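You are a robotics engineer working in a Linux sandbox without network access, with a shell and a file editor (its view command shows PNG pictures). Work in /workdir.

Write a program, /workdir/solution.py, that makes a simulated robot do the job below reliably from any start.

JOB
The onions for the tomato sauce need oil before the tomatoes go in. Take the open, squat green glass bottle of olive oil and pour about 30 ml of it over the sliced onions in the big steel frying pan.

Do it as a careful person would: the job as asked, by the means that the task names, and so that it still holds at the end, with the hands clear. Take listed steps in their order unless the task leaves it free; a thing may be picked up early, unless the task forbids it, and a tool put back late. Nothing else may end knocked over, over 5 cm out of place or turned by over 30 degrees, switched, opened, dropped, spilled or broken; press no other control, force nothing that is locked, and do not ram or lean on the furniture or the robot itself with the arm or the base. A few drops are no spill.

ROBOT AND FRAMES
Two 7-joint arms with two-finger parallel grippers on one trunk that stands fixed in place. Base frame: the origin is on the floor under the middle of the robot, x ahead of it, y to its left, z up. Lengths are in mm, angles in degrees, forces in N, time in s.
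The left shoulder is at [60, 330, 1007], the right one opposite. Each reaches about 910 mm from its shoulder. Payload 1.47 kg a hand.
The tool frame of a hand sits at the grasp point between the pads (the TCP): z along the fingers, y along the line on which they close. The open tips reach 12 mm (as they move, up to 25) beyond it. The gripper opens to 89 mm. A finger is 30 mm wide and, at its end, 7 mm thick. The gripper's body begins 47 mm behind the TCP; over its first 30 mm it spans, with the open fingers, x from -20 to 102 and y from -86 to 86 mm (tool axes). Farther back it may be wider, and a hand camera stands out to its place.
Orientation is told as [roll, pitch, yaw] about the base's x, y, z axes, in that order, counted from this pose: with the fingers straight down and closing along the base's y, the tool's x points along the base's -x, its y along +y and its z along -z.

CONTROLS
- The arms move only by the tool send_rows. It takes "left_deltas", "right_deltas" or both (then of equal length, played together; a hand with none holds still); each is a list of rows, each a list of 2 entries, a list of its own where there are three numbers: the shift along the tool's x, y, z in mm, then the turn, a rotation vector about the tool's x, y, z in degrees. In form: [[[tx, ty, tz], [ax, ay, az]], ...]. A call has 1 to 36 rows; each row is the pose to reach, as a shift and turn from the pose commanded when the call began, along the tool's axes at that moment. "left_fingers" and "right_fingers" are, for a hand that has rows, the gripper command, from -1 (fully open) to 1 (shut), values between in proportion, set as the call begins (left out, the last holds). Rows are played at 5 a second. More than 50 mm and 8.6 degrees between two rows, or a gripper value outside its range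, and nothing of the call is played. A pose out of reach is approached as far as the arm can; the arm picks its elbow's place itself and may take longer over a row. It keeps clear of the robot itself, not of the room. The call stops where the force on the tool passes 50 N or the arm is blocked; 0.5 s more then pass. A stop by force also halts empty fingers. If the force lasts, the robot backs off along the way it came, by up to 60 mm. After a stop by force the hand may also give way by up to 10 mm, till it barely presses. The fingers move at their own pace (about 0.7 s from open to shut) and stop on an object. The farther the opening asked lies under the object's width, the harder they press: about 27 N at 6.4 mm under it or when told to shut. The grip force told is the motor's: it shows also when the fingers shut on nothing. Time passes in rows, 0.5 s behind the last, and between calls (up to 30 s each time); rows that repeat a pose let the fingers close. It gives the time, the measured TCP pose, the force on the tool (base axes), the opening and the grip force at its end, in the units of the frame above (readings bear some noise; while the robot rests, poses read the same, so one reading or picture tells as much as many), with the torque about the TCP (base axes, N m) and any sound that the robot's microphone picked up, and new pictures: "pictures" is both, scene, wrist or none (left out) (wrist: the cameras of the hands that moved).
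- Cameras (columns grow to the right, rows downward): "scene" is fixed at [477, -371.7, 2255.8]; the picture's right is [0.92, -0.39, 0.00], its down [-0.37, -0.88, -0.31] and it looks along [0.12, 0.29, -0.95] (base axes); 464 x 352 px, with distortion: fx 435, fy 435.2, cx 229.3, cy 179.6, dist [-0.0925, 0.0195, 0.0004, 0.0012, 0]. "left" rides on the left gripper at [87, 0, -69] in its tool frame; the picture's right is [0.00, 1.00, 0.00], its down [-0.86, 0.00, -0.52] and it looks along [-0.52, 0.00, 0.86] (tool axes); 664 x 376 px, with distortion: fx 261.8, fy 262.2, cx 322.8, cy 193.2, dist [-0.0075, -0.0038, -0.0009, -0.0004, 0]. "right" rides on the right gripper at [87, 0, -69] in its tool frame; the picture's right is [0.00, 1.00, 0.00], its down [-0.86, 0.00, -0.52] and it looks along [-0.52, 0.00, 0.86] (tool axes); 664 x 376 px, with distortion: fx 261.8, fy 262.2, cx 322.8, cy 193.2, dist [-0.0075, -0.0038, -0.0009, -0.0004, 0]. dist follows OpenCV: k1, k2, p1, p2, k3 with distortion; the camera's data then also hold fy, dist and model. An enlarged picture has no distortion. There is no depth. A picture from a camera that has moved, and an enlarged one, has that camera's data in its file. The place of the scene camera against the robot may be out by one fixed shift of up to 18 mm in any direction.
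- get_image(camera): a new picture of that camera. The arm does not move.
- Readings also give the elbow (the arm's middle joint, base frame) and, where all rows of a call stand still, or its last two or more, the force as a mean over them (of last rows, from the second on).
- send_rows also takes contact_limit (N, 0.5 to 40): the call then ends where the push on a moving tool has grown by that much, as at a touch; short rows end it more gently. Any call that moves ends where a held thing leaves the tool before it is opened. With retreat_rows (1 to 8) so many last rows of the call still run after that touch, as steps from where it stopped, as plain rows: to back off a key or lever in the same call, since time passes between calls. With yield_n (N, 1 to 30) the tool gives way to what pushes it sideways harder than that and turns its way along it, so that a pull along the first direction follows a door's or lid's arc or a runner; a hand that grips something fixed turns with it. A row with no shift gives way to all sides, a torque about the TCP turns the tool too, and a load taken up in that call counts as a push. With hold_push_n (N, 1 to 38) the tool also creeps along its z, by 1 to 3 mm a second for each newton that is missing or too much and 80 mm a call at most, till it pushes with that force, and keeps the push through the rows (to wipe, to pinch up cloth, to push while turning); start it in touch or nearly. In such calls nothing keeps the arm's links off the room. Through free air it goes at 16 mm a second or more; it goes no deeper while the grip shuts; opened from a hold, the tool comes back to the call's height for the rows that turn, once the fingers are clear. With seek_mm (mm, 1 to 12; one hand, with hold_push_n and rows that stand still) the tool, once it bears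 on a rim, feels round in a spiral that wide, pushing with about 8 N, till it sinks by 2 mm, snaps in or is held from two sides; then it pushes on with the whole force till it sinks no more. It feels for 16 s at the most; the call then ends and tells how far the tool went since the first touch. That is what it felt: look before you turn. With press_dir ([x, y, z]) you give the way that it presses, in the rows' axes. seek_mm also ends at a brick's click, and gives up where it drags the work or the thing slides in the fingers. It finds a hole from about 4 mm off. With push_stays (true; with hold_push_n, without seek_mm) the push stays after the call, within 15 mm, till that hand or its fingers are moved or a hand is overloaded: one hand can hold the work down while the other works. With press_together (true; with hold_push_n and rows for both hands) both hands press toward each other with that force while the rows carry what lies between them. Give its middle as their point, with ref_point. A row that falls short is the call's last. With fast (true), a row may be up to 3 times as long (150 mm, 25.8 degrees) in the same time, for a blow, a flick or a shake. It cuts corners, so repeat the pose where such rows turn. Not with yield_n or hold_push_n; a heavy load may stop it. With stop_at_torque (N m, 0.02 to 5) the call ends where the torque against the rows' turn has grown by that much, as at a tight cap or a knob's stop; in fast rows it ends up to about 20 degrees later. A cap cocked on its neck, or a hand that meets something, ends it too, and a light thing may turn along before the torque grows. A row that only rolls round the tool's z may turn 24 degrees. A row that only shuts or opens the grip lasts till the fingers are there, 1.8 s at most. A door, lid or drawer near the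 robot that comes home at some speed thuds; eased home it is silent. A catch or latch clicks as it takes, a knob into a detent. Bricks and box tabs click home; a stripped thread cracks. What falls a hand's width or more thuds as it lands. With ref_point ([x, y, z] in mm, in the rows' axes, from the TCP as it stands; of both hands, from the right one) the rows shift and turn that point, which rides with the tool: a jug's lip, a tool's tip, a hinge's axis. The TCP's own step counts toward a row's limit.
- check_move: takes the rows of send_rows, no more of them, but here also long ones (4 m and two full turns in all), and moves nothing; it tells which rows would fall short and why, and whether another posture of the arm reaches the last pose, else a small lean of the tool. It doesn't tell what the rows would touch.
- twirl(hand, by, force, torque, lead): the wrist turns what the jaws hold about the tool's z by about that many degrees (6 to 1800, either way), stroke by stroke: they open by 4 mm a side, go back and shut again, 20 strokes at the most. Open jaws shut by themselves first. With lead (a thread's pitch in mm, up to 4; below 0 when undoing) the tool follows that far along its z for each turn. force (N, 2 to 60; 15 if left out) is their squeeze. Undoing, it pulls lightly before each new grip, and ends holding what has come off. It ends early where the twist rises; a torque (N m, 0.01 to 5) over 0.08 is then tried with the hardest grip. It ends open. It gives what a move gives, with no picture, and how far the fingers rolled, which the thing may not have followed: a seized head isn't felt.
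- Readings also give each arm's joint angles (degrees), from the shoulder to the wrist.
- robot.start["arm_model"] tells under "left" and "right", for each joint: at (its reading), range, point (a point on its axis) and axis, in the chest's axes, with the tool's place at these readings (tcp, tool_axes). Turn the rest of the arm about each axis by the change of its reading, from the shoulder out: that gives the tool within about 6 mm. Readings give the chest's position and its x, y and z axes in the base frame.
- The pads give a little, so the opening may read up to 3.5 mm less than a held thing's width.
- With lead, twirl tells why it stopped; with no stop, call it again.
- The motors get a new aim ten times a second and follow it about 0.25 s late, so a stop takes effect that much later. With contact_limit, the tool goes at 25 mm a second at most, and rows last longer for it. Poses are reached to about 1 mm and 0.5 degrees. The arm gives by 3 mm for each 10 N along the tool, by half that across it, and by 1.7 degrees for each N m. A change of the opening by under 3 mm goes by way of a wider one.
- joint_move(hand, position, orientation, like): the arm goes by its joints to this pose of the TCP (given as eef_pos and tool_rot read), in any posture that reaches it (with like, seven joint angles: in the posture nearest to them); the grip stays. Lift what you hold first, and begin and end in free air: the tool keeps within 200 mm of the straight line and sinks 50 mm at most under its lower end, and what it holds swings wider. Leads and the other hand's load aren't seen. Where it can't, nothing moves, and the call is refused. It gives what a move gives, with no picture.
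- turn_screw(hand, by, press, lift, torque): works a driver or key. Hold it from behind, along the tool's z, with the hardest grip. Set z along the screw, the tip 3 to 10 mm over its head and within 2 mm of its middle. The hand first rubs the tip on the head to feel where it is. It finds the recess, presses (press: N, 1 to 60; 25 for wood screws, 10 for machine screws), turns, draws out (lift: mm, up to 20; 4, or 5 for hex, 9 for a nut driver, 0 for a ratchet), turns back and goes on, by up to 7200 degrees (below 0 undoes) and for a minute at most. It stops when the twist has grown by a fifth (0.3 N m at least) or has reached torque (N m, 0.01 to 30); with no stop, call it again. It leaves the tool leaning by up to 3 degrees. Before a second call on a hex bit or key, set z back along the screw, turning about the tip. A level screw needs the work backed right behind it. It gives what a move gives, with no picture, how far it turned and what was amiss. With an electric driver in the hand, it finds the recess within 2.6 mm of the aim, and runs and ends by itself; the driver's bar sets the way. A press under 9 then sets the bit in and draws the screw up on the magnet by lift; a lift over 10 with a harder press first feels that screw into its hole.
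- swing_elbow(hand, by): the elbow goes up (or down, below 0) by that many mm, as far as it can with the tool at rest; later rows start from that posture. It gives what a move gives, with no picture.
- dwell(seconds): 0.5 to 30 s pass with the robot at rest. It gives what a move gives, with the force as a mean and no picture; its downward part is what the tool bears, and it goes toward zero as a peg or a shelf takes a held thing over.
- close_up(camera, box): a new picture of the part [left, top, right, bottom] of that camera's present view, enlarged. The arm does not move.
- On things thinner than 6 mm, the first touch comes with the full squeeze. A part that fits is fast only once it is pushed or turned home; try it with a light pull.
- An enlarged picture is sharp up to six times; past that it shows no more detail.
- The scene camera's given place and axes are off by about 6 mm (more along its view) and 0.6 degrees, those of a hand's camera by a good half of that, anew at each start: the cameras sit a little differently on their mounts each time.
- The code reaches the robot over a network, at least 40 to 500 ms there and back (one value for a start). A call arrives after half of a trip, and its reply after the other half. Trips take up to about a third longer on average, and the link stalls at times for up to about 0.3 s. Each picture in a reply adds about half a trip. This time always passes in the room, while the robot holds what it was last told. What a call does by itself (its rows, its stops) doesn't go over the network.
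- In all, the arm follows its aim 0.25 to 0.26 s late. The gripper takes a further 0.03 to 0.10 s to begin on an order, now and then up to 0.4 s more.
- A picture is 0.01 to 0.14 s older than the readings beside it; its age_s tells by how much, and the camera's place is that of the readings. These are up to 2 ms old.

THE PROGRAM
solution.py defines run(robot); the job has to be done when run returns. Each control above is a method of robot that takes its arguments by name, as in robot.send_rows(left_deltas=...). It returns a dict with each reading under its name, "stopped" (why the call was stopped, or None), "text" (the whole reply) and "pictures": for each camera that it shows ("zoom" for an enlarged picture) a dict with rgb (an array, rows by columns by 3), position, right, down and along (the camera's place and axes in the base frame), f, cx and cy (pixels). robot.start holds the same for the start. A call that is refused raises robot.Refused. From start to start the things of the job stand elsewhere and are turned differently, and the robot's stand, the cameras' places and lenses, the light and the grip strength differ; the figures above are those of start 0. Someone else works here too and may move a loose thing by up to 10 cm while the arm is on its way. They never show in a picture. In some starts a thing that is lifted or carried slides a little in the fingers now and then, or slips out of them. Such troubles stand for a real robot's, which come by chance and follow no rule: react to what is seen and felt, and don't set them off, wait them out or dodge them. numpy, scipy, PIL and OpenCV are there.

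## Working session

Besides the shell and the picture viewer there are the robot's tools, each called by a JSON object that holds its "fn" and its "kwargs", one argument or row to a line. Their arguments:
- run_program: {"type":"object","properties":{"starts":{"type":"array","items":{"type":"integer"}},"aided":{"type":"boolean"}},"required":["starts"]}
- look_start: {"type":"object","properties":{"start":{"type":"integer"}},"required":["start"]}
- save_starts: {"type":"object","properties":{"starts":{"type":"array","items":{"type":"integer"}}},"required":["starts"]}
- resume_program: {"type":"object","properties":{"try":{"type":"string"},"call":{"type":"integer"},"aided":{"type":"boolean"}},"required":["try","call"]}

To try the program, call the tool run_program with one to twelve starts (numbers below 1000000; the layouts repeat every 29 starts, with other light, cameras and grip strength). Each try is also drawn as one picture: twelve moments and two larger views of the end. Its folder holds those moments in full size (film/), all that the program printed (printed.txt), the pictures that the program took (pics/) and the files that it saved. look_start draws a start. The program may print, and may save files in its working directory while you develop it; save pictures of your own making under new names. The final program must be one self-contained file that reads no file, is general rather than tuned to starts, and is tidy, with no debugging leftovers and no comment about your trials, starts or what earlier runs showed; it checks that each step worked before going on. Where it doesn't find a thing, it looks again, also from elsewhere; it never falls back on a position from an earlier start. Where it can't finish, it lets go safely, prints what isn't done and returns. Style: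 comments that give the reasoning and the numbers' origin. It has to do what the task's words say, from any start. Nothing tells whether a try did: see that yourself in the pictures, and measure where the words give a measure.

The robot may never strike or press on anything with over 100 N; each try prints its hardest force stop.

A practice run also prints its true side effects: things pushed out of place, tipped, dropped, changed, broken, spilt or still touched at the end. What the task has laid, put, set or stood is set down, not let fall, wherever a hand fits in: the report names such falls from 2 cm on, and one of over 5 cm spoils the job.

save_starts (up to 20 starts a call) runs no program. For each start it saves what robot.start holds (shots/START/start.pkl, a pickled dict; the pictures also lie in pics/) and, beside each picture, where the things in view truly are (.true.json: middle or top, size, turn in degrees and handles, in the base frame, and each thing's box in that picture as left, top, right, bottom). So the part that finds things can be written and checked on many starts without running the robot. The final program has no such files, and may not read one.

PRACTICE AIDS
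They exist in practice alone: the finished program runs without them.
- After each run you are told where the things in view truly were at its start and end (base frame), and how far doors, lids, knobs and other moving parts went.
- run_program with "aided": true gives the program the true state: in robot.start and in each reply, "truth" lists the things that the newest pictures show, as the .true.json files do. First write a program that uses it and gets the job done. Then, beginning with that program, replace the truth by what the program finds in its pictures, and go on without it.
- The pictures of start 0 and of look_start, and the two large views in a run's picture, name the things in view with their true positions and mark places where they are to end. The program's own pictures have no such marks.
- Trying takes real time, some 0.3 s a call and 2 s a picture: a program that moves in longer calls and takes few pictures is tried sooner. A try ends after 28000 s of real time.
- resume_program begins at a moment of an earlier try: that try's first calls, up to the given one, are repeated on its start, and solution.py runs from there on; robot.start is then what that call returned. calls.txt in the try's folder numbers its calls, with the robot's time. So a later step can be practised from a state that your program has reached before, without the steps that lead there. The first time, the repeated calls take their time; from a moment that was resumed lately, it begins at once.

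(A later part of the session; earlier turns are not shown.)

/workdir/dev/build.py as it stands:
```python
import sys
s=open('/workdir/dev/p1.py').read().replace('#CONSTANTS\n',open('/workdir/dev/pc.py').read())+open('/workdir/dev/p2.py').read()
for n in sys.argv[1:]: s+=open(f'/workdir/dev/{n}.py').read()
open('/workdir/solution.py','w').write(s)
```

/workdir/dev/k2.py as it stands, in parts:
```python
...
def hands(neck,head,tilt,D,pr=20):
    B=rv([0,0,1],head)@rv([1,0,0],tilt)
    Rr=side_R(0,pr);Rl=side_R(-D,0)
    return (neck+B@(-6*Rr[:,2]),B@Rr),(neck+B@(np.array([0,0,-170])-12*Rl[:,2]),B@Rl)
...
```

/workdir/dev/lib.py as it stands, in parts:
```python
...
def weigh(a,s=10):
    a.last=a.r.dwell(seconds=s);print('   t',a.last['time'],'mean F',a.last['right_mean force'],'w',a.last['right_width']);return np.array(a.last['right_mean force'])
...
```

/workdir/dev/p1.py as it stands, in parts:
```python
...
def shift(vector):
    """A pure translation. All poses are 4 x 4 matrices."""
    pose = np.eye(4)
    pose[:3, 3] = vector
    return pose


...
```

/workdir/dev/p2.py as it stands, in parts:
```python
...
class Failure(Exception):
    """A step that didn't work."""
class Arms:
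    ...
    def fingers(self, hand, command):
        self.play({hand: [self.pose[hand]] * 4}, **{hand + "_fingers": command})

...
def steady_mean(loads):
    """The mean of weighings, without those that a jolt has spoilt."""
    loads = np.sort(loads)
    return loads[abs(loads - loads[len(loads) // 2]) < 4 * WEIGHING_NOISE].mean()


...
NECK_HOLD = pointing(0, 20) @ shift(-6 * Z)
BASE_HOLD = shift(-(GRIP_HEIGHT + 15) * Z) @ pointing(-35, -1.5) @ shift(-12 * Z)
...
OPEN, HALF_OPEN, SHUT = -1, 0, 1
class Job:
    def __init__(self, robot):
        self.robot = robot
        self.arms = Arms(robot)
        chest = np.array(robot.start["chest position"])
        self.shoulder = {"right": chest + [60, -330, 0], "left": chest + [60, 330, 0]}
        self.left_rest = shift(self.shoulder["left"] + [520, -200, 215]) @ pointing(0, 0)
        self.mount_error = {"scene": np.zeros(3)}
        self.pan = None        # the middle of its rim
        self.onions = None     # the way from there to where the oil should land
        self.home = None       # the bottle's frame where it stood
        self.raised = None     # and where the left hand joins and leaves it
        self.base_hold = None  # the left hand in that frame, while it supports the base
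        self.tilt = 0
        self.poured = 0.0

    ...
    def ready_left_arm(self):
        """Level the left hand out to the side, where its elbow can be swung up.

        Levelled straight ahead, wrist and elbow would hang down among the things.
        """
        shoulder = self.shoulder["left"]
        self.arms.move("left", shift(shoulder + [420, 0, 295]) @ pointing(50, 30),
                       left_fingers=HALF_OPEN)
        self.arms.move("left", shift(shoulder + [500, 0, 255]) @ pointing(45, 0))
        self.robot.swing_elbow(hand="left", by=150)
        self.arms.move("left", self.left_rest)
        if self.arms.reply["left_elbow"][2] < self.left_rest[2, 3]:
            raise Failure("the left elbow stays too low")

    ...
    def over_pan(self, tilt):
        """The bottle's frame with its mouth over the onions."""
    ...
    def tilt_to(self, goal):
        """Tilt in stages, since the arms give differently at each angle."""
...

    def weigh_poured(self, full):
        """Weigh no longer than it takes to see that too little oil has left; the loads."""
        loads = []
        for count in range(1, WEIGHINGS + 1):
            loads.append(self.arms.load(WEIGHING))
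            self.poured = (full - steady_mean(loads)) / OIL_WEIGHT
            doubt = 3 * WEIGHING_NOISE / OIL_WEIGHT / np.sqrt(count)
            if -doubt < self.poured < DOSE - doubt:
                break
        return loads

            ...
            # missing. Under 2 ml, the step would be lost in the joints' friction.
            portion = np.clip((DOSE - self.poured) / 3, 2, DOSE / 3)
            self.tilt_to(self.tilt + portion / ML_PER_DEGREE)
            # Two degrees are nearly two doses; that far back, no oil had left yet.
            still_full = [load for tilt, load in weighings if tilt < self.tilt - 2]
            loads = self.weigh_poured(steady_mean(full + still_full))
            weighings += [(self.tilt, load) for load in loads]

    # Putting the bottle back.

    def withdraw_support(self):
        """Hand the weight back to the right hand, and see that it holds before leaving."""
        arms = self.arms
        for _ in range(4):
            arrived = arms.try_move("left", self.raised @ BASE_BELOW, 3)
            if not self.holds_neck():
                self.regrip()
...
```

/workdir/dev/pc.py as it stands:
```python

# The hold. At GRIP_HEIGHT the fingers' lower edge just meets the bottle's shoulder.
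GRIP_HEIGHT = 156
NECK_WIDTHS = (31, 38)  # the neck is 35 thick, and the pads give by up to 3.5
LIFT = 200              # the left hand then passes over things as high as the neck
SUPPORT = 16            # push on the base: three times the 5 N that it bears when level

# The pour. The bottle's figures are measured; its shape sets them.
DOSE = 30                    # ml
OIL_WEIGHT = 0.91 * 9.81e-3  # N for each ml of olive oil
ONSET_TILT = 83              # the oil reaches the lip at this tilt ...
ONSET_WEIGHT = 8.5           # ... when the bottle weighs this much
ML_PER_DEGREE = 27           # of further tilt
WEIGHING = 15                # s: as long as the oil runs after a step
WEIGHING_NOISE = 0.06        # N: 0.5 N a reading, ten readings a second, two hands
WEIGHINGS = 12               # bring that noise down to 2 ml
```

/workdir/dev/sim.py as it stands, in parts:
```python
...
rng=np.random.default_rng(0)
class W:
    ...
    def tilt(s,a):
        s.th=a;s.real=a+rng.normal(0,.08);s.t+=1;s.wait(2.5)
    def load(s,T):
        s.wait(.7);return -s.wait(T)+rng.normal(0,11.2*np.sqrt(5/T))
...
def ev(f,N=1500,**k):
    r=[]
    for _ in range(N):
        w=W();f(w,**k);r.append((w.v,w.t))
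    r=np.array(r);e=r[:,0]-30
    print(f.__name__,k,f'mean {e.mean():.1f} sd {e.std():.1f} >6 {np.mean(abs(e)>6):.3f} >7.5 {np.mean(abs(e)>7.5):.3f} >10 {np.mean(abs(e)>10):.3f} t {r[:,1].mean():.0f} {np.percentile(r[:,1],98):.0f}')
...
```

```bash
cd /workdir/runs; for d in 015_start*; do echo -n "$d "; awk '{d=$2-p;p=$2; c=substr($4,1,1); if(c=="d"&&d>10)c="W"; if(c=="s"&&d>2)c="S"; printf "%s",c}' $d/calls.txt; echo; done; grep -c "left hand): the held" 013_start*/log.txt
```

```text
015_start101 SSgSSsSSgSgSgSSSSsSsSgSgSgSSsSsSSSsdsdsdSgWSdSdsdSdsdSdWWWWWWWWWWWWsdWsdWsdWsdWsdWsdWsdWWsdsdWsdWsdWsdWsdWsdWsdWsdWWWsdWWsdWWWWsdWWWWWWWWWWWWsdWWWWWWWWWWWWsdWWWWWWWWWWWWsdWWWWWWWWWsdWWWWWWWWWsdWWWWWWWWWWWWSdSdSdsdSdSSsssSSdsdSsSSg
015_start102 SSgSSsSSgSgSgSSSSsSSSsdsdsdSgWSdSdSdsdSdWWWWWWWWWWWWsdWsdWsdWWsdsdWsdWsdWsdWsdWsdWsdWsdWsdWsdWsdWsdWWsdWWsdWWWWWWWsdWWWWsdWWWWWWsdWWWWWWWWWWWWsdWWWWWWWWWWWsdWWWWWWWWWWWWsdWWWWWWWWWWWWSdSdSdSdSSsssSSdsdSsSSg
015_start103 SSgSSSSSgSgSgSSSSsSSSsdsdsdSgWSdSdSdSdsdWWWWWWWWWWWWsdWsdWsdWsdWsdWsdWsdWsdWWsdWsdWsdsdWsdWsdWWWWsdWWWsdWWsdWWWWWWWWWWWWsdWWWWWWWWWWWWsdWWWWWWWWWWWWsdWWWWWWWWWWWWSdSdSdsdSdSSsssSSdsdSsSSg
015_start104 SSgSSsSSgSgSgSSSSsSSSsdsdsdSgWSdSdSdSdsdWWWWWWWWWWWWsdWsdWsdWsdWsdWsdWsdWsdWsdWsdWsdWsdWsdWsdWWsdWWsdWsdWWWWWWWWWWWWsdWWWWWWWWWsdWWsdWWWWWWWWWWWWsdWWWWWWWWWWWWSdSdSdSdSSsssSSdsdSsSSg
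015_start105 SSgSSsSSgSgSgSSSSsSSSsdsdsdSgWSdSdsdSdSdsdWWWWWWWWWWWWsdWsdWsdWsdWsdsdWsdWsdWsdWsdWsdWsdWWsdWsdWsdWsdWsdWWWWsdWWsdWWsdWWWWWWWWWWWWsdWWWWWWWWWWWWsdWWWWWWWWWWWWSdSdSdsdSdSSsssSSdsdSsSSg
015_start106 SSgSSSSSgSgSgSSSSsSSSsdsdsdSgWSdSdSdsdSdsdWWWWWWWWWWWWsdWsdWWsdWsdsdWsdWsdWsdWsdWsdWsdWsdWsdWsdWsdWWsdWWWWWWsdWWWWWsdWWWWWWWWWWWWSdSdsdSdsdSdSSsssSSdsdSsSSg
015_start107 SSgSSSSSgSgSgSSSSsSSSsdsdSgWSdSdSdsdSdsdWWWWWWWWWWWWsdWsdWsdWsdWsdWsdWsdsdWsdWsdWsdWsdWsdWWsdWsdWsdWWWWsdWWWWWWWWWWWWsSdsSdssdsdSdsSdSsSsssSSdsdSsSSg
015_start108 SSgSSsSSgSgSgSSSSsSSSsdsdSgWSdSdSdsdSdsdWWWWWWWWWWWWsdWsdWsdWsdWsdWsdWsdWsdWWsdWsdWsdWsdWsdWsdWsdWWsdWWWsdWsdWWWWWsdWWWWWWWWWWWWsdWWWWWWWWWWWWSdSdSdSdSSsssSSdsdSsSSg
015_start109 SSgSSsSSgSgSgSSSSsSSSsdsdSgWSdSdsdSdsdSdWWWWWWWWWWWWsdsdWsdWsdWsdWsdWsdWsdWsdWsdWWsdWsdWsdWsdWsdWsdWWsdWsdWWWWWWWWWWWWsdWWWWWWWWWWWWSdSdSdSdsdSSsssSSdsdSsSSg
015_start110 SSgSSSSSgSgSgSSSSsSSSsdsdsdSgWSdsdSdSdsdSdWWWWWWWWWWWWsdWsdWsdWsdWsdsdWsdWsdWsdWsdWsdWsdWsdWsdWsdWsdWWWWWWWsdWWWWWWsdWWWWWWWWWWsdWWWWWWsdWWWWWWWsdWWWWWWWWWWWWSdSdSdSdSSsssSSdsdSsSSg
013_start0/log.txt:0
013_start2/log.txt:0
013_start3/log.txt:0
013_start4/log.txt:0
013_start5/log.txt:0
013_start6/log.txt:0
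013_start7/log.txt:0
013_start8/log.txt:0
```

```bash
cd /workdir/dev; python - <<'E'
import sim
from sim import *
class W2(W):
    def __init__(s):
        W0.__init__(s);s.k=rng.normal(21,3.5)
W0=W;sim.W=W2
def D(w,n0=15,n1=15,z=3,T=15,stop=2,K=22,g=1/3,f0=2,df=0):
    w.tilt(79);full=np.mean([w.load(T) for _ in range(n0)]);p=0;sg=11.2*np.sqrt(5/T);f=f0
    while 30-p>stop:
        w.tilt(w.th+min(30*g,max(f,g*(30-p)))/K)
        L=[]
        for c in range(1,n1+1):
            L.append(w.load(T));p=full-np.mean(L);d=z*sg/np.sqrt(c)
            if -d<p<30-d:break
        if p>20:f+=df
for k in [dict(K=27),dict(),dict(df=.5),dict(f0=1.5,df=.5),dict(f0=1,df=.5),dict(f0=1,df=1),dict(f0=1.5,df=.5,g=.25),dict(f0=1.5,df=.5,n1=12,n0=18),dict(f0=1.5,df=.5,stop=1.5)]:
    ev(D,N=4000,**k)
E
python - <<'E'
import json,glob
for s in range(29):
    for f in sorted(glob.glob(f'/workdir/shots/{s}/pics/*scene.true.json')):
        t=json.load(open(f));t=t if isinstance(t,list) else t.get('things',t)
        print(s,[[round(v) for v in x['centre'][:2]] for x in t if 'oil bottle' in x['name']],end='; ')
E
```

```text
D {'K': 27} mean -0.8 sd 2.6 >6 0.025 >7.5 0.003 >10 0.000 t 1314 2034
D {} mean -0.3 sd 2.8 >6 0.031 >7.5 0.008 >10 0.001 t 1149 1790
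D {'df': 0.5} mean 0.1 sd 2.9 >6 0.038 >7.5 0.011 >10 0.000 t 1106 1593
D {'f0': 1.5, 'df': 0.5} mean -0.1 sd 2.9 >6 0.037 >7.5 0.012 >10 0.001 t 1134 1677
D {'f0': 1, 'df': 0.5} mean -0.2 sd 2.8 >6 0.031 >7.5 0.009 >10 0.002 t 1147 1738
D {'f0': 1, 'df': 1} mean 0.1 sd 3.0 >6 0.050 >7.5 0.015 >10 0.003 t 1108 1581
D {'f0': 1.5, 'df': 0.5, 'g': 0.25} mean -0.2 sd 2.8 >6 0.034 >7.5 0.009 >10 0.001 t 1310 1813
D {'f0': 1.5, 'df': 0.5, 'n1': 12, 'n0': 18} mean -0.2 sd 2.9 >6 0.034 >7.5 0.011 >10 0.001 t 1085 1534
D {'f0': 1.5, 'df': 0.5, 'stop': 1.5} mean 0.4 sd 2.9 >6 0.045 >7.5 0.017 >10 0.004 t 1178 1738
0 [[668, -318]]; 1 [[718, -268]]; 2 [[668, -268]]; 3 [[668, -318]]; 4 [[718, -268]]; 5 [[668, -268]]; 6 [[718, -268]]; 7 [[668, -268]]; 8 [[718, -268]]; 9 [[668, -268]]; 10 [[718, -268]]; 11 [[668, -268]]; 12 [[668, -268]]; 13 [[668, -268]]; 14 [[668, -268]]; 15 [[668, -268]]; 16 [[668, -268]]; 17 [[668, -268]]; 18 [[668, -268]]; 19 [[668, -268]]; 20 [[668, -268]]; 21 [[668, -268]]; 22 [[668, -268]]; 23 [[668, -268]]; 24 [[668, -268]]; 25 [[668, -268]]; 26 [[668, -268]]; 27 [[668, -268]]; 28 [[668, -268]]; 
```

```bash
cd /workdir/dev; python - <<'E'
s=open('p2.py').read()
a=s.index('    def weigh_poured');b=s.index('    # Putting the bottle back.')
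s=s[:a]+'''    def weigh(self, expected):
        """One weighing of the bottle, checked to be within 1 N (nearly four doses).

        Friction on the base can spread the left fingers until they pinch it, and
        that hand then reads several newtons off. Opening by 4.5 mm frees them.
        """
        while abs((load := self.arms.load(WEIGHING)) - expected) > 1:
            if self.left_fingers < -0.45:  # any wider, they would leave the base
                raise Failure("the hands don't feel the bottle's weight")
            self.left_fingers -= 0.1
            self.arms.fingers("left", self.left_fingers)
            self.tilt_to(self.tilt - 0.1)  # renews the clamp without letting out oil
        return load

    def weigh_poured(self, full):
        """The oil that has left, weighed no longer than it takes to see that it's too little."""
        loads = []
        for count in range(1, WEIGHINGS + 1):
            loads.append(self.weigh(full))
            poured = (full - steady_mean(loads)) / OIL_WEIGHT
            doubt = 3 * WEIGHING_NOISE / OIL_WEIGHT / np.sqrt(count)
            if -doubt < poured < DOSE - doubt:
                break
        return poured

    def pour(self):
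        """Tilt step by step until the bottle is lighter by the dose.

        Oil runs only until its level is down to the lip, so each step lets out
        a bounded portion, and there is time to weigh it.
        """
        upright = self.arms.load(WEIGHING)
        extra_oil = max(0, upright - ONSET_WEIGHT) / OIL_WEIGHT
        # Start 4 degrees short, since the bottle may lean by 3 in the hands.
        self.tilt_to(ONSET_TILT - extra_oil / ML_PER_DEGREE - 4)
        full = steady_mean([self.weigh(upright) for _ in range(WEIGHINGS)])
        least = 2  # ml; a smaller step would be lost in the joints' friction
        while self.poured < DOSE - 2:
            if self.tilt > 100:
                raise Failure("too little oil comes out")
            # More can be poured, but nothing taken back: go for a third of what
            # is missing, and grow bolder only as the last steps fail to bring it.
            portion = (DOSE - self.poured) / 3
            if portion < least:
                portion, least = least, least + 0.5
            self.tilt_to(self.tilt + min(portion, DOSE / 3) / ML_PER_DEGREE)
            self.poured = self.weigh_poured(full)

'''+s[b:]
s=s.replace('''        self.tilt = 0
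''','''        self.left_fingers = HALF_OPEN
        self.tilt = 0
''').replace("left_fingers=HALF_OPEN)","left_fingers=self.left_fingers)")
open('p2.py','w').write(s)
s=open('pc.py').read()
s=s.replace('= 27 ','= 22 ').replace('WEIGHINGS = 12               # bring that noise down to 2 ml','WEIGHINGS = 15               # bring that noise under 2 ml')
open('pc.py','w').write(s)
E
python --version; python build.py; timeout 500 python fake.py "[[668,-318,980]]" | tail -3
cat > e5.py <<'E'


def run(robot):
    job=Job(robot);arms=job.arms;L=robot.start
    # rebuild the state of the try: nominal pose from the pan, support from the measured gap
    job.pan=np.array([617,203,1050.]);job.tilt=84.6
    best=None
    R=arms.pose['right']
    job.onions=np.zeros(3)
    for _ in range(3):
        e=R[:3,3]-[14,-11,-1]-(job.over_pan(job.tilt)@NECK_HOLD)[:3,3];job.onions=job.onions+e
    F=job.over_pan(job.tilt);job.base_hold=shift(24*Z)@BASE_HOLD
    arms.pose={'right':F@NECK_HOLD,'left':F@job.base_hold}
    for k in range(4):
        print(job.weigh(8.47),job.left_fingers,arms.reply['left_grasp_force'],arms.reply['left_mean force'],arms.reply['time'])
        job.tilt_to(job.tilt+.1)
    for t in (63,42,21,0):
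        job.tilt_to(t);print(t,arms.reply['time'],arms.reply['left_grasp_force'])
E
python build.py e5
```

```text
Python 3.13.15
Poured about 31 ml of oil.
[668, -318, 980] true 31.2 t 1521 ik 0.0
```

{"fn": "resume_program", "kwargs": {
  "try": "015_start107",
  "call": 107
}}

```text
start 107: the program ran to its end; ended at 786 s after 26 calls; force stops 0; side effects: none; picture: runs/019_start107/film.png
truly, at the start (base frame, mm): olive oil bottle middle [668.0, -268.0, 1065.0], turned 175.0 degrees; frying pan middle [710.0, 261.0, 1033.0], turned 32.0 degrees; peeled tomato middle [449.0, -75.0, 1051.0]; onion slice middle [474.0, 185.0, 1002.0], turned -130.0 degrees; onion slice middle [491.0, 135.0, 997.0], turned -128.0 degrees; onion slice middle [504.0, 130.0, 999.0], turned 179.0 degrees; onion slice middle [479.0, 226.0, 997.0], turned -158.0 degrees; tuna can middle [564.0, -507.0, 1103.0], turned 152.0 degrees; onion slice middle [496.0, 195.0, 993.0], turned 61.0 degrees; onion slice middle [517.0, 125.0, 993.0], turned 134.0 degrees; peeled tomato middle [447.0, -97.0, 1024.0]; peeled tomato middle [501.0, -66.0, 1038.0]; parmesan chunk middle [467.0, -396.0, 1013.0], turned 166.0 degrees; onion slice middle [550.0, 99.0, 993.0], turned 128.0 degrees; onion slice middle [553.0, 121.0, 997.0], turned -85.0 degrees; peeled tomato middle [423.0, -146.0, 1025.0]
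truly, at the end (base frame, mm): olive oil bottle middle [582.0, 181.0, 1245.0], turned -152.0 degrees; frying pan middle [710.0, 261.0, 1033.0], turned 32.0 degrees; onion slice middle [553.0, 121.0, 997.0], turned -85.0 degrees; onion slice middle [496.0, 195.0, 993.0], turned 61.0 degrees; onion slice middle [474.0, 185.0, 1002.0], turned -130.0 degrees; onion slice middle [479.0, 226.0, 997.0], turned -158.0 degrees; onion slice middle [688.0, 294.0, 993.0], turned -146.0 degrees; peeled tomato middle [501.0, -66.0, 1039.0]; peeled tomato middle [543.0, -81.0, 1033.0]; peeled tomato middle [448.0, -75.0, 1052.0]; peeled tomato middle [447.0, -97.0, 1025.0]; peeled tomato middle [520.0, -126.0, 1030.0]; peeled tomato middle [585.0, -156.0, 1040.0]; glass bowl middle [500.0, -149.0, 1029.0], turned 90.0 degrees; peeled tomato middle [423.0, -146.0, 1026.0]; peeled tomato middle [549.0, -174.0, 1018.0]
8.27 -0.1 0.3 [-12.77, 7.61, -4.94] 706.4
8.27 -0.1 0.4 [-12.09, 7.65, -5.17] 724.7
8.16 -0.1 0.6 [-12.38, 7.51, -4.76] 743.5
8.16 -0.1 0.3 [-12.39, 7.59, -4.82] 761.9
63 769.1 2.3
42 776.2 2.4
21 780.9 0.9
0 785.5 1.3
```

```bash
cd /workdir/dev; python build.py; cd ..; python -m pyflakes solution.py 2>&1 | head; awk 'length>100{print FILENAME": "FNR": "length}' solution.py; grep -n "truth\|open(\|pickle\|DEBUG" solution.py; sed -n 1,48p solution.py; tail -22 solution.py
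```

```text
python3.13: No module named pyflakes
"""Pour about 30 ml of olive oil over the onions in the frying pan.

The bottle is wider than the jaws, so only its short neck can be gripped, and
it weighs 0.85 kg. It is therefore handled with two hands: the right holds the
neck and the left supports the base. The oil is measured by the weight that the
two hands lose. Lengths are in mm, angles in degrees, forces in N.
"""
import cv2
import numpy as np
from numpy.linalg import inv, norm
from scipy.ndimage import map_coordinates
from scipy.optimize import least_squares
from scipy.spatial.transform import Rotation

X, Y, Z = np.eye(3)
HANDS = ("right", "left")
MAX_ROWS = 36  # of one call

# The things' sizes, measured in pictures. Outlines are (height, radius).
BOTTLE_BODY = np.array([[55, 54], [72, 54], [85, 51], [100, 44], [115, 35], [130, 25], [140, 18]])
BOTTLE_NECK = np.array([[153, 17.5], [159, 17.5], [164, 17.5], [169, 17.5]])
GLASS = 3
PAN_RADIUS = 191
PAN_DEPTH = 70
CELL = 4  # of the grid on which the pan is sought

# The hold. At GRIP_HEIGHT the fingers' lower edge just meets the bottle's shoulder.
GRIP_HEIGHT = 156
NECK_WIDTHS = (31, 38)  # the neck is 35 thick, and the pads give by up to 3.5
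LIFT = 200              # the left hand then passes over things as high as the neck
SUPPORT = 16            # push on the base: three times the 5 N that it bears when level

# The pour. The bottle's figures are measured; its shape sets them.
DOSE = 30                    # ml
OIL_WEIGHT = 0.91 * 9.81e-3  # N for each ml of olive oil
ONSET_TILT = 83              # the oil reaches the lip at this tilt ...
ONSET_WEIGHT = 8.5           # ... when the bottle weighs this much
ML_PER_DEGREE = 22           # of further tilt
WEIGHING = 15                # s: as long as the oil runs after a step
WEIGHING_NOISE = 0.06        # N: 0.5 N a reading, ten readings a second, two hands
WEIGHINGS = 15               # bring that noise under 2 ml


# ------------------------------------------------------------------ geometry

def shift(vector):
    """A pure translation. All poses are 4 x 4 matrices."""
    pose = np.eye(4)
        self.arms.move("left", self.left_rest)
        if norm(self.locate_bottle()[:2] - self.home[:2, 3]) > 50:
            raise Failure("the bottle is not back in its place")


def run(robot):
    job = Job(robot)
    try:
        job.unwind_wrists()
        job.locate_pan()
        job.ready_left_arm()
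        job.pick_up()
        job.support_base()
        job.bring_to_pan()
        job.pour()
    except (Failure, robot.Refused) as problem:
        print(f"The pouring isn't done: {problem}.")
    try:
        job.put_back()
    except (Failure, robot.Refused) as problem:
        print(f"The bottle isn't put back: {problem}.")
    print(f"Poured about {max(job.poured, 0):.0f} ml of oil.")
```

{"fn": "run_program", "kwargs": {
  "starts": [203,204,205,206,207,208,209,210,211,212,213,214]
}}

```text
start 203: the program ran to its end; ended at 1150 s after 156 calls; force stops 0; side effects: none; picture: runs/020_start203/film.png
truly, at the start (base frame, mm): olive oil bottle middle [668.0, -318.0, 1065.0], turned 175.0 degrees; frying pan middle [710.0, 212.0, 1033.0], turned 32.0 degrees; onion slice middle [474.0, 135.0, 1002.0], turned -130.0 degrees; onion slice middle [491.0, 86.0, 997.0], turned -128.0 degrees; onion slice middle [479.0, 176.0, 997.0], turned -158.0 degrees; onion slice middle [504.0, 81.0, 999.0], turned 179.0 degrees; onion slice middle [496.0, 145.0, 993.0], turned 61.0 degrees; peeled tomato middle [451.0, -122.0, 1052.0]; onion slice middle [517.0, 76.0, 993.0], turned 134.0 degrees; peeled tomato middle [504.0, -114.0, 1039.0]; onion slice middle [553.0, 71.0, 997.0], turned -85.0 degrees; onion slice middle [550.0, 49.0, 993.0], turned 128.0 degrees; peeled tomato middle [450.0, -145.0, 1025.0]; tuna can middle [564.0, -556.0, 1103.0], turned 152.0 degrees; onion slice middle [558.0, 129.0, 993.0], turned 11.0 degrees; onion slice middle [544.0, 199.0, 993.0], turned 137.0 degrees
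truly, at the end (base frame, mm): olive oil bottle middle [667.0, -318.0, 1065.0], turned -180.0 degrees; frying pan middle [710.0, 212.0, 1033.0], turned 32.0 degrees; onion slice middle [582.0, 118.0, 993.0], turned -36.0 degrees; onion slice middle [558.0, 130.0, 993.0], turned 10.0 degrees; onion slice middle [607.0, 171.0, 993.0], turned 163.0 degrees; onion slice middle [553.0, 71.0, 997.0], turned -85.0 degrees; onion slice middle [607.0, 78.0, 993.0], turned -7.0 degrees; onion slice middle [544.0, 199.0, 993.0], turned 137.0 degrees; onion slice middle [502.0, 80.0, 999.0], turned 177.0 degrees; onion slice middle [517.0, 76.0, 993.0], turned 134.0 degrees; onion slice middle [496.0, 145.0, 993.0], turned 61.0 degrees; onion slice middle [550.0, 49.0, 993.0], turned 128.0 degrees; onion slice middle [474.0, 135.0, 1002.0], turned -130.0 degrees; onion slice middle [589.0, 29.0, 999.0], turned -24.0 degrees; onion slice middle [618.0, 218.0, 993.0], turned -138.0 degrees; onion slice middle [491.0, 86.0, 997.0], turned -130.0 degrees
Poured about 29 ml of oil.

start 204: the program ran to its end; ended at 1492 s after 215 calls; force stops 0; side effects: none; picture: runs/020_start204/film.png
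truly, at the start (base frame, mm): olive oil bottle middle [718.0, -268.0, 1065.0], turned 175.0 degrees; frying pan middle [760.0, 261.0, 1033.0], turned 32.0 degrees; peeled tomato middle [499.0, -75.0, 1051.0]; onion slice middle [524.0, 185.0, 1002.0], turned -130.0 degrees; onion slice middle [554.0, 130.0, 999.0], turned 179.0 degrees; peeled tomato middle [497.0, -97.0, 1024.0]; onion slice middle [546.0, 195.0, 993.0], turned 61.0 degrees; onion slice middle [567.0, 125.0, 993.0], turned 134.0 degrees; peeled tomato middle [551.0, -66.0, 1038.0]; tuna can middle [614.0, -507.0, 1103.0], turned 152.0 degrees; peeled tomato middle [473.0, -146.0, 1025.0]; parmesan chunk middle [517.0, -396.0, 1013.0], turned 166.0 degrees; onion slice middle [600.0, 99.0, 993.0], turned 128.0 degrees; onion slice middle [603.0, 121.0, 997.0], turned -85.0 degrees; peeled tomato middle [518.0, -168.0, 1039.0]; onion slice middle [608.0, 179.0, 993.0], turned 11.0 degrees
truly, at the end (base frame, mm): olive oil bottle middle [712.0, -270.0, 1065.0], turned 172.0 degrees; frying pan middle [760.0, 261.0, 1033.0], turned 32.0 degrees; onion slice middle [552.0, 130.0, 999.0], turned 177.0 degrees; onion slice middle [603.0, 121.0, 997.0], turned -85.0 degrees; onion slice middle [567.0, 125.0, 993.0], turned 134.0 degrees; onion slice middle [541.0, 135.0, 997.0], turned -130.0 degrees; onion slice middle [600.0, 99.0, 993.0], turned 128.0 degrees; onion slice middle [608.0, 179.0, 993.0], turned 11.0 degrees; onion slice middle [639.0, 79.0, 999.0], turned -24.0 degrees; onion slice middle [524.0, 185.0, 1002.0], turned -130.0 degrees; onion slice middle [632.0, 168.0, 993.0], turned -37.0 degrees; onion slice middle [546.0, 195.0, 993.0], turned 61.0 degrees; onion slice middle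 [657.0, 128.0, 993.0], turned -8.0 degrees; onion slice middle [648.0, 63.0, 993.0], turned -93.0 degrees; onion slice middle [529.0, 226.0, 997.0], turned -159.0 degrees; onion slice middle [657.0, 221.0, 993.0], turned 163.0 degrees
Poured about 29 ml of oil.

start 205: the program ran to its end; ended at 888 s after 139 calls; force stops 0; side effects: none; picture: runs/020_start205/film.png
truly, at the start (base frame, mm): olive oil bottle middle [668.0, -268.0, 1065.0], turned 175.0 degrees; frying pan middle [710.0, 261.0, 1033.0], turned 32.0 degrees; onion slice middle [474.0, 185.0, 1002.0], turned -130.0 degrees; onion slice middle [491.0, 136.0, 997.0], turned -128.0 degrees; onion slice middle [479.0, 226.0, 997.0], turned -158.0 degrees; onion slice middle [504.0, 131.0, 999.0], turned 179.0 degrees; onion slice middle [496.0, 195.0, 993.0], turned 61.0 degrees; onion slice middle [517.0, 126.0, 993.0], turned 134.0 degrees; peeled tomato middle [449.0, -74.0, 1051.0]; onion slice middle [553.0, 121.0, 997.0], turned -85.0 degrees; onion slice middle [550.0, 99.0, 993.0], turned 128.0 degrees; onion slice middle [558.0, 179.0, 993.0], turned 11.0 degrees; onion slice middle [544.0, 249.0, 993.0], turned 137.0 degrees; tuna can middle [564.0, -506.0, 1103.0], turned 152.0 degrees; peeled tomato middle [501.0, -66.0, 1038.0]; onion slice middle [583.0, 169.0, 996.0], turned -41.0 degrees
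truly, at the end (base frame, mm): olive oil bottle middle [668.0, -269.0, 1065.0], turned 177.0 degrees; frying pan middle [710.0, 261.0, 1033.0], turned 32.0 degrees; onion slice middle [553.0, 121.0, 997.0], turned -85.0 degrees; onion slice middle [589.0, 79.0, 999.0], turned -24.0 degrees; onion slice middle [582.0, 168.0, 993.0], turned -37.0 degrees; onion slice middle [607.0, 128.0, 993.0], turned -7.0 degrees; onion slice middle [550.0, 99.0, 993.0], turned 128.0 degrees; onion slice middle [558.0, 179.0, 993.0], turned 11.0 degrees; onion slice middle [502.0, 130.0, 999.0], turned 177.0 degrees; onion slice middle [517.0, 126.0, 993.0], turned 134.0 degrees; onion slice middle [598.0, 63.0, 993.0], turned -93.0 degrees; onion slice middle [491.0, 136.0, 997.0], turned -130.0 degrees; onion slice middle [607.0, 221.0, 993.0], turned 163.0 degrees; onion slice middle [662.0, 79.0, 993.0], turned -138.0 degrees; onion slice middle [474.0, 185.0, 1002.0], turned -130.0 degrees; onion slice middle [496.0, 195.0, 993.0], turned 61.0 degrees
Poured about 29 ml of oil.

start 206: the program ran to its end; ended at 1632 s after 191 calls; force stops 0; side effects: none; picture: runs/020_start206/film.png
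truly, at the start (base frame, mm): olive oil bottle middle [668.0, -318.0, 1065.0], turned 175.0 degrees; frying pan middle [710.0, 212.0, 1033.0], turned 32.0 degrees; peeled tomato middle [451.0, -122.0, 1052.0]; onion slice middle [491.0, 86.0, 997.0], turned -128.0 degrees; onion slice middle [474.0, 135.0, 1002.0], turned -130.0 degrees; onion slice middle [504.0, 81.0, 999.0], turned 179.0 degrees; onion slice middle [479.0, 176.0, 997.0], turned -158.0 degrees; onion slice middle [496.0, 145.0, 993.0], turned 61.0 degrees; onion slice middle [517.0, 76.0, 993.0], turned 134.0 degrees; peeled tomato middle [504.0, -114.0, 1039.0]; peeled tomato middle [450.0, -145.0, 1025.0]; onion slice middle [550.0, 49.0, 993.0], turned 128.0 degrees; onion slice middle [553.0, 71.0, 997.0], turned -85.0 degrees; peeled tomato middle [426.0, -193.0, 1026.0]; tuna can middle [564.0, -556.0, 1103.0], turned 152.0 degrees; onion slice middle [558.0, 129.0, 993.0], turned 11.0 degrees
truly, at the end (base frame, mm): olive oil bottle middle [666.0, -317.0, 1065.0], turned -180.0 degrees; frying pan middle [710.0, 212.0, 1033.0], turned 32.0 degrees; onion slice middle [582.0, 118.0, 993.0], turned -36.0 degrees; onion slice middle [558.0, 130.0, 993.0], turned 11.0 degrees; onion slice middle [607.0, 171.0, 993.0], turned 163.0 degrees; onion slice middle [553.0, 71.0, 997.0], turned -85.0 degrees; onion slice middle [607.0, 78.0, 993.0], turned -7.0 degrees; onion slice middle [544.0, 199.0, 993.0], turned 137.0 degrees; onion slice middle [502.0, 80.0, 999.0], turned 176.0 degrees; onion slice middle [517.0, 76.0, 993.0], turned 134.0 degrees; onion slice middle [496.0, 145.0, 993.0], turned 61.0 degrees; onion slice middle [550.0, 49.0, 993.0], turned 128.0 degrees; onion slice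 middle [589.0, 29.0, 999.0], turned -24.0 degrees; onion slice middle [474.0, 135.0, 1002.0], turned -130.0 degrees; onion slice middle [618.0, 218.0, 993.0], turned -138.0 degrees; onion slice middle [491.0, 85.0, 997.0], turned -130.0 degrees
Poured about 31 ml of oil.

start 207: the program ran to its end; ended at 2182 s after 228 calls; force stops 0; side effects: none; picture: runs/020_start207/film.png
truly, at the start (base frame, mm): olive oil bottle middle [718.0, -268.0, 1065.0], turned 175.0 degrees; frying pan middle [760.0, 261.0, 1033.0], turned 32.0 degrees; peeled tomato middle [499.0, -75.0, 1051.0]; peeled tomato middle [497.0, -97.0, 1024.0]; onion slice middle [524.0, 185.0, 1002.0], turned -130.0 degrees; onion slice middle [554.0, 130.0, 999.0], turned 179.0 degrees; peeled tomato middle [551.0, -66.0, 1038.0]; peeled tomato middle [473.0, -146.0, 1025.0]; onion slice middle [529.0, 226.0, 997.0], turned -158.0 degrees; onion slice middle [567.0, 125.0, 993.0], turned 134.0 degrees; onion slice middle [546.0, 195.0, 993.0], turned 61.0 degrees; onion slice middle [600.0, 99.0, 993.0], turned 128.0 degrees; peeled tomato middle [518.0, -168.0, 1039.0]; onion slice middle [603.0, 121.0, 997.0], turned -85.0 degrees; peeled tomato middle [593.0, -82.0, 1032.0]; peeled tomato middle [569.0, -126.0, 1029.0]
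truly, at the end (base frame, mm): olive oil bottle middle [718.0, -268.0, 1065.0], turned 173.0 degrees; frying pan middle [760.0, 261.0, 1033.0], turned 32.0 degrees; onion slice middle [551.0, 130.0, 999.0], turned 176.0 degrees; onion slice middle [603.0, 121.0, 997.0], turned -85.0 degrees; onion slice middle [567.0, 125.0, 993.0], turned 134.0 degrees; onion slice middle [541.0, 135.0, 997.0], turned -133.0 degrees; onion slice middle [600.0, 99.0, 993.0], turned 128.0 degrees; onion slice middle [608.0, 179.0, 993.0], turned 11.0 degrees; onion slice middle [639.0, 79.0, 999.0], turned -24.0 degrees; onion slice middle [524.0, 185.0, 1002.0], turned -130.0 degrees; onion slice middle [632.0, 168.0, 993.0], turned -36.0 degrees; onion slice middle [546.0, 195.0, 993.0], turned 61.0 degrees; onion slice middle [657.0, 128.0, 993.0], turned -7.0 degrees; onion slice middle [648.0, 63.0, 993.0], turned -93.0 degrees; onion slice middle [528.0, 226.0, 997.0], turned -160.0 degrees; onion slice middle [657.0, 221.0, 993.0], turned 163.0 degrees
Poured about 31 ml of oil.

start 208: the program ran to its end; ended at 1451 s after 194 calls; force stops 0; side effects: none; picture: runs/020_start208/film.png
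truly, at the start (base frame, mm): olive oil bottle middle [668.0, -268.0, 1065.0], turned 175.0 degrees; frying pan middle [710.0, 261.0, 1033.0], turned 32.0 degrees; peeled tomato middle [449.0, -74.0, 1051.0]; onion slice middle [491.0, 136.0, 997.0], turned -128.0 degrees; onion slice middle [474.0, 185.0, 1002.0], turned -130.0 degrees; onion slice middle [504.0, 131.0, 999.0], turned 179.0 degrees; peeled tomato middle [447.0, -97.0, 1024.0]; onion slice middle [479.0, 226.0, 997.0], turned -158.0 degrees; peeled tomato middle [501.0, -66.0, 1038.0]; tuna can middle [564.0, -506.0, 1103.0], turned 152.0 degrees; onion slice middle [517.0, 126.0, 993.0], turned 134.0 degrees; onion slice middle [496.0, 195.0, 993.0], turned 61.0 degrees; peeled tomato middle [424.0, -146.0, 1025.0]; parmesan chunk middle [467.0, -395.0, 1013.0], turned 166.0 degrees; onion slice middle [550.0, 99.0, 993.0], turned 128.0 degrees; onion slice middle [553.0, 121.0, 997.0], turned -85.0 degrees
truly, at the end (base frame, mm): olive oil bottle middle [660.0, -270.0, 1065.0], turned -175.0 degrees; frying pan middle [710.0, 261.0, 1033.0], turned 32.0 degrees; onion slice middle [553.0, 121.0, 997.0], turned -85.0 degrees; onion slice middle [589.0, 80.0, 999.0], turned -24.0 degrees; onion slice middle [607.0, 128.0, 993.0], turned -7.0 degrees; onion slice middle [582.0, 168.0, 993.0], turned -37.0 degrees; onion slice middle [550.0, 99.0, 993.0], turned 128.0 degrees; onion slice middle [558.0, 179.0, 993.0], turned 11.0 degrees; onion slice middle [500.0, 130.0, 999.0], turned 175.0 degrees; onion slice middle [517.0, 126.0, 993.0], turned 134.0 degrees; onion slice middle [598.0, 63.0, 993.0], turned -93.0 degrees; onion slice middle [490.0, 135.0, 997.0], turned -135.0 degrees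; onion slice middle [607.0, 222.0, 993.0], turned 163.0 degrees; onion slice middle [662.0, 79.0, 993.0], turned -138.0 degrees; onion slice middle [684.0, 144.0, 993.0], turned -21.0 degrees; onion slice middle [474.0, 185.0, 1002.0], turned -130.0 degrees
The bottle slipped out; looking for it again.
Poured about 30 ml of oil.

start 209: the program ran to its end; ended at 1886 s after 209 calls; force stops 0; side effects: none; picture: runs/020_start209/film.png
truly, at the start (base frame, mm): olive oil bottle middle [718.0, -268.0, 1065.0], turned 175.0 degrees; frying pan middle [760.0, 262.0, 1033.0], turned 32.0 degrees; peeled tomato middle [499.0, -74.0, 1051.0]; peeled tomato middle [497.0, -97.0, 1024.0]; onion slice middle [524.0, 185.0, 1002.0], turned -130.0 degrees; onion slice middle [554.0, 131.0, 999.0], turned 179.0 degrees; peeled tomato middle [551.0, -66.0, 1038.0]; peeled tomato middle [474.0, -146.0, 1025.0]; onion slice middle [529.0, 226.0, 997.0], turned -158.0 degrees; onion slice middle [567.0, 126.0, 993.0], turned 134.0 degrees; onion slice middle [546.0, 195.0, 993.0], turned 61.0 degrees; peeled tomato middle [518.0, -167.0, 1039.0]; onion slice middle [600.0, 99.0, 993.0], turned 128.0 degrees; onion slice middle [603.0, 121.0, 997.0], turned -85.0 degrees; peeled tomato middle [593.0, -82.0, 1032.0]; tuna can middle [614.0, -506.0, 1103.0], turned 152.0 degrees
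truly, at the end (base frame, mm): olive oil bottle middle [717.0, -268.0, 1065.0], turned 175.0 degrees; frying pan middle [760.0, 262.0, 1033.0], turned 32.0 degrees; onion slice middle [552.0, 130.0, 999.0], turned 177.0 degrees; onion slice middle [603.0, 121.0, 997.0], turned -85.0 degrees; onion slice middle [541.0, 136.0, 997.0], turned -130.0 degrees; onion slice middle [567.0, 126.0, 993.0], turned 134.0 degrees; onion slice middle [600.0, 99.0, 993.0], turned 128.0 degrees; onion slice middle [608.0, 179.0, 993.0], turned 11.0 degrees; onion slice middle [524.0, 185.0, 1002.0], turned -130.0 degrees; onion slice middle [639.0, 79.0, 999.0], turned -24.0 degrees; onion slice middle [632.0, 168.0, 993.0], turned -37.0 degrees; onion slice middle [546.0, 195.0, 993.0], turned 61.0 degrees; onion slice middle [657.0, 128.0, 993.0], turned -7.0 degrees; onion slice middle [648.0, 63.0, 993.0], turned -93.0 degrees; onion slice middle [529.0, 226.0, 997.0], turned -159.0 degrees; onion slice middle [657.0, 222.0, 993.0], turned 163.0 degrees
Poured about 35 ml of oil.

start 210: the program ran to its end; ended at 1622 s after 209 calls; force stops 0; side effects: none; picture: runs/020_start210/film.png
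truly, at the start (base frame, mm): olive oil bottle middle [668.0, -268.0, 1065.0], turned 175.0 degrees; frying pan middle [710.0, 261.0, 1033.0], turned 32.0 degrees; peeled tomato middle [449.0, -74.0, 1051.0]; onion slice middle [491.0, 136.0, 997.0], turned -128.0 degrees; onion slice middle [474.0, 185.0, 1002.0], turned -130.0 degrees; onion slice middle [504.0, 131.0, 999.0], turned 179.0 degrees; peeled tomato middle [447.0, -97.0, 1024.0]; onion slice middle [479.0, 226.0, 997.0], turned -158.0 degrees; peeled tomato middle [501.0, -66.0, 1038.0]; tuna can middle [564.0, -506.0, 1103.0], turned 152.0 degrees; onion slice middle [517.0, 126.0, 993.0], turned 134.0 degrees; onion slice middle [496.0, 195.0, 993.0], turned 61.0 degrees; peeled tomato middle [424.0, -146.0, 1025.0]; parmesan chunk middle [467.0, -395.0, 1013.0], turned 166.0 degrees; onion slice middle [550.0, 99.0, 993.0], turned 128.0 degrees; onion slice middle [553.0, 121.0, 997.0], turned -85.0 degrees
truly, at the end (base frame, mm): olive oil bottle middle [660.0, -270.0, 1066.0], turned -176.0 degrees; frying pan middle [710.0, 261.0, 1033.0], turned 32.0 degrees; peeled tomato middle [585.0, -156.0, 1040.0]; peeled tomato middle [567.0, -127.0, 1019.0]; peeled tomato middle [543.0, -81.0, 1033.0]; peeled tomato middle [561.0, -202.0, 1047.0]; peeled tomato middle [520.0, -126.0, 1030.0]; peeled tomato middle [549.0, -174.0, 1018.0]; serving spoon middle [530.0, -244.0, 1064.0], turned 91.0 degrees; peeled tomato middle [501.0, -66.0, 1039.0]; glass bowl middle [500.0, -149.0, 1029.0], turned 90.0 degrees; peeled tomato middle [467.0, -168.0, 1040.0]; peeled tomato middle [501.0, -214.0, 1027.0]; peeled tomato middle [448.0, -74.0, 1052.0]; peeled tomato middle [447.0, -97.0, 1025.0];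 butcher block board middle [548.0, -202.0, 960.0], turned 90.0 degrees
The bottle slipped out; looking for it again.
The bottle isn't put back: the bottle finds nothing to stand on.
Poured about 31 ml of oil.

start 211: the program ran to its end; ended at 1066 s after 151 calls; force stops 0; side effects: none; picture: runs/020_start211/film.png
truly, at the start (base frame, mm): olive oil bottle middle [718.0, -268.0, 1065.0], turned 175.0 degrees; frying pan middle [760.0, 262.0, 1033.0], turned 32.0 degrees; onion slice middle [524.0, 185.0, 1002.0], turned -130.0 degrees; onion slice middle [541.0, 136.0, 997.0], turned -128.0 degrees; onion slice middle [529.0, 226.0, 997.0], turned -158.0 degrees; onion slice middle [554.0, 131.0, 999.0], turned 179.0 degrees; onion slice middle [546.0, 195.0, 993.0], turned 61.0 degrees; peeled tomato middle [499.0, -74.0, 1051.0]; onion slice middle [567.0, 126.0, 993.0], turned 134.0 degrees; onion slice middle [603.0, 121.0, 997.0], turned -85.0 degrees; onion slice middle [600.0, 99.0, 993.0], turned 128.0 degrees; peeled tomato middle [551.0, -66.0, 1038.0]; onion slice middle [608.0, 179.0, 993.0], turned 11.0 degrees; onion slice middle [594.0, 249.0, 993.0], turned 137.0 degrees; peeled tomato middle [497.0, -97.0, 1024.0]; onion slice middle [633.0, 169.0, 996.0], turned -41.0 degrees
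truly, at the end (base frame, mm): olive oil bottle middle [717.0, -269.0, 1065.0], turned 170.0 degrees; frying pan middle [760.0, 262.0, 1033.0], turned 32.0 degrees; onion slice middle [553.0, 131.0, 999.0], turned 177.0 degrees; onion slice middle [603.0, 121.0, 997.0], turned -85.0 degrees; onion slice middle [541.0, 136.0, 997.0], turned -129.0 degrees; onion slice middle [567.0, 126.0, 993.0], turned 134.0 degrees; onion slice middle [600.0, 99.0, 993.0], turned 128.0 degrees; onion slice middle [608.0, 180.0, 993.0], turned 11.0 degrees; onion slice middle [639.0, 79.0, 999.0], turned -24.0 degrees; onion slice middle [524.0, 185.0, 1002.0], turned -130.0 degrees; onion slice middle [632.0, 168.0, 993.0], turned -37.0 degrees; onion slice middle [546.0, 195.0, 993.0], turned 61.0 degrees; onion slice middle [657.0, 128.0, 993.0], turned -7.0 degrees; onion slice middle [648.0, 63.0, 993.0], turned -93.0 degrees; onion slice middle [529.0, 226.0, 997.0], turned -158.0 degrees; onion slice middle [657.0, 222.0, 993.0], turned 163.0 degrees
Poured about 31 ml of oil.

start 212: the program ran to its end; ended at 1153 s after 155 calls; force stops 0; side effects: none; picture: runs/020_start212/film.png
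truly, at the start (base frame, mm): olive oil bottle middle [668.0, -268.0, 1065.0], turned 175.0 degrees; frying pan middle [710.0, 261.0, 1033.0], turned 32.0 degrees; peeled tomato middle [449.0, -74.0, 1051.0]; onion slice middle [474.0, 185.0, 1002.0], turned -130.0 degrees; onion slice middle [491.0, 136.0, 997.0], turned -128.0 degrees; onion slice middle [504.0, 131.0, 999.0], turned 179.0 degrees; onion slice middle [479.0, 226.0, 997.0], turned -158.0 degrees; tuna can middle [564.0, -506.0, 1103.0], turned 152.0 degrees; onion slice middle [496.0, 195.0, 993.0], turned 61.0 degrees; onion slice middle [517.0, 126.0, 993.0], turned 134.0 degrees; peeled tomato middle [447.0, -97.0, 1024.0]; peeled tomato middle [501.0, -66.0, 1038.0]; parmesan chunk middle [467.0, -395.0, 1013.0], turned 166.0 degrees; onion slice middle [550.0, 99.0, 993.0], turned 128.0 degrees; onion slice middle [553.0, 121.0, 997.0], turned -85.0 degrees; peeled tomato middle [424.0, -146.0, 1025.0]
truly, at the end (base frame, mm): olive oil bottle middle [669.0, -268.0, 1065.0], turned 175.0 degrees; frying pan middle [710.0, 261.0, 1033.0], turned 32.0 degrees; onion slice middle [553.0, 121.0, 997.0], turned -85.0 degrees; onion slice middle [589.0, 79.0, 999.0], turned -24.0 degrees; onion slice middle [607.0, 128.0, 993.0], turned -7.0 degrees; onion slice middle [582.0, 168.0, 993.0], turned -37.0 degrees; onion slice middle [550.0, 99.0, 993.0], turned 128.0 degrees; onion slice middle [558.0, 179.0, 993.0], turned 11.0 degrees; onion slice middle [502.0, 130.0, 999.0], turned 177.0 degrees; onion slice middle [517.0, 126.0, 993.0], turned 134.0 degrees; onion slice middle [598.0, 63.0, 993.0], turned -93.0 degrees; onion slice middle [491.0, 136.0, 997.0], turned -130.0 degrees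; onion slice middle [607.0, 221.0, 993.0], turned 163.0 degrees; onion slice middle [662.0, 79.0, 993.0], turned -138.0 degrees; onion slice middle [684.0, 144.0, 993.0], turned -21.0 degrees; onion slice middle [474.0, 185.0, 1002.0], turned -130.0 degrees
Poured about 30 ml of oil.

start 213: the program ran to its end; ended at 1004 s after 152 calls; force stops 0; side effects: none; picture: runs/020_start213/film.png
truly, at the start (base frame, mm): olive oil bottle middle [718.0, -268.0, 1065.0], turned 175.0 degrees; frying pan middle [760.0, 262.0, 1033.0], turned 32.0 degrees; peeled tomato middle [499.0, -74.0, 1051.0]; onion slice middle [524.0, 185.0, 1002.0], turned -130.0 degrees; onion slice middle [554.0, 131.0, 999.0], turned 179.0 degrees; onion slice middle [529.0, 226.0, 997.0], turned -158.0 degrees; peeled tomato middle [497.0, -97.0, 1024.0]; onion slice middle [546.0, 195.0, 993.0], turned 61.0 degrees; onion slice middle [567.0, 126.0, 993.0], turned 134.0 degrees; peeled tomato middle [551.0, -66.0, 1038.0]; peeled tomato middle [474.0, -146.0, 1025.0]; tuna can middle [614.0, -506.0, 1103.0], turned 152.0 degrees; onion slice middle [600.0, 99.0, 993.0], turned 128.0 degrees; onion slice middle [603.0, 121.0, 997.0], turned -85.0 degrees; onion slice middle [608.0, 179.0, 993.0], turned 11.0 degrees; parmesan chunk middle [517.0, -395.0, 1013.0], turned 166.0 degrees
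truly, at the end (base frame, mm): olive oil bottle middle [719.0, -270.0, 1065.0], turned 175.0 degrees; frying pan middle [760.0, 262.0, 1033.0], turned 32.0 degrees; onion slice middle [552.0, 130.0, 999.0], turned 177.0 degrees; onion slice middle [603.0, 121.0, 997.0], turned -85.0 degrees; onion slice middle [541.0, 136.0, 997.0], turned -130.0 degrees; onion slice middle [567.0, 126.0, 993.0], turned 134.0 degrees; onion slice middle [600.0, 99.0, 993.0], turned 128.0 degrees; onion slice middle [608.0, 179.0, 993.0], turned 11.0 degrees; onion slice middle [524.0, 185.0, 1002.0], turned -130.0 degrees; onion slice middle [639.0, 79.0, 999.0], turned -24.0 degrees; onion slice middle [632.0, 168.0, 993.0], turned -37.0 degrees; onion slice middle [546.0, 195.0, 993.0], turned 61.0 degrees; onion slice middle [657.0, 128.0, 993.0], turned -7.0 degrees; onion slice middle [648.0, 63.0, 993.0], turned -93.0 degrees; onion slice middle [529.0, 226.0, 997.0], turned -159.0 degrees; onion slice middle [657.0, 222.0, 993.0], turned 163.0 degrees
Poured about 36 ml of oil.

start 214: the program ran to its end; ended at 992 s after 149 calls; force stops 0; side effects: none; picture: runs/020_start214/film.png
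truly, at the start (base frame, mm): olive oil bottle middle [668.0, -268.0, 1065.0], turned 175.0 degrees; frying pan middle [710.0, 261.0, 1033.0], turned 32.0 degrees; peeled tomato middle [449.0, -75.0, 1051.0]; onion slice middle [491.0, 135.0, 997.0], turned -128.0 degrees; onion slice middle [474.0, 185.0, 1002.0], turned -130.0 degrees; onion slice middle [504.0, 130.0, 999.0], turned 179.0 degrees; peeled tomato middle [447.0, -97.0, 1024.0]; peeled tomato middle [501.0, -66.0, 1038.0]; onion slice middle [479.0, 226.0, 997.0], turned -158.0 degrees; onion slice middle [517.0, 125.0, 993.0], turned 134.0 degrees; onion slice middle [496.0, 195.0, 993.0], turned 61.0 degrees; peeled tomato middle [423.0, -146.0, 1025.0]; onion slice middle [550.0, 99.0, 993.0], turned 128.0 degrees; onion slice middle [553.0, 121.0, 997.0], turned -85.0 degrees; tuna can middle [564.0, -507.0, 1103.0], turned 152.0 degrees; peeled tomato middle [543.0, -82.0, 1032.0]
truly, at the end (base frame, mm): olive oil bottle middle [668.0, -268.0, 1065.0], turned 174.0 degrees; frying pan middle [710.0, 261.0, 1033.0], turned 32.0 degrees; onion slice middle [553.0, 121.0, 997.0], turned -85.0 degrees; onion slice middle [589.0, 79.0, 999.0], turned -24.0 degrees; onion slice middle [582.0, 168.0, 993.0], turned -37.0 degrees; onion slice middle [607.0, 128.0, 993.0], turned -7.0 degrees; onion slice middle [550.0, 99.0, 993.0], turned 128.0 degrees; onion slice middle [558.0, 179.0, 993.0], turned 11.0 degrees; onion slice middle [503.0, 130.0, 999.0], turned 177.0 degrees; onion slice middle [517.0, 125.0, 993.0], turned 134.0 degrees; onion slice middle [598.0, 63.0, 993.0], turned -93.0 degrees; onion slice middle [491.0, 135.0, 997.0], turned -129.0 degrees; onion slice middle [607.0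, 221.0, 993.0], turned 163.0 degrees; onion slice middle [662.0, 78.0, 993.0], turned -138.0 degrees; onion slice middle [684.0, 143.0, 993.0], turned -21.0 degrees; onion slice middle [474.0, 185.0, 1002.0], turned -130.0 degrees
Poured about 28 ml of oil.
```

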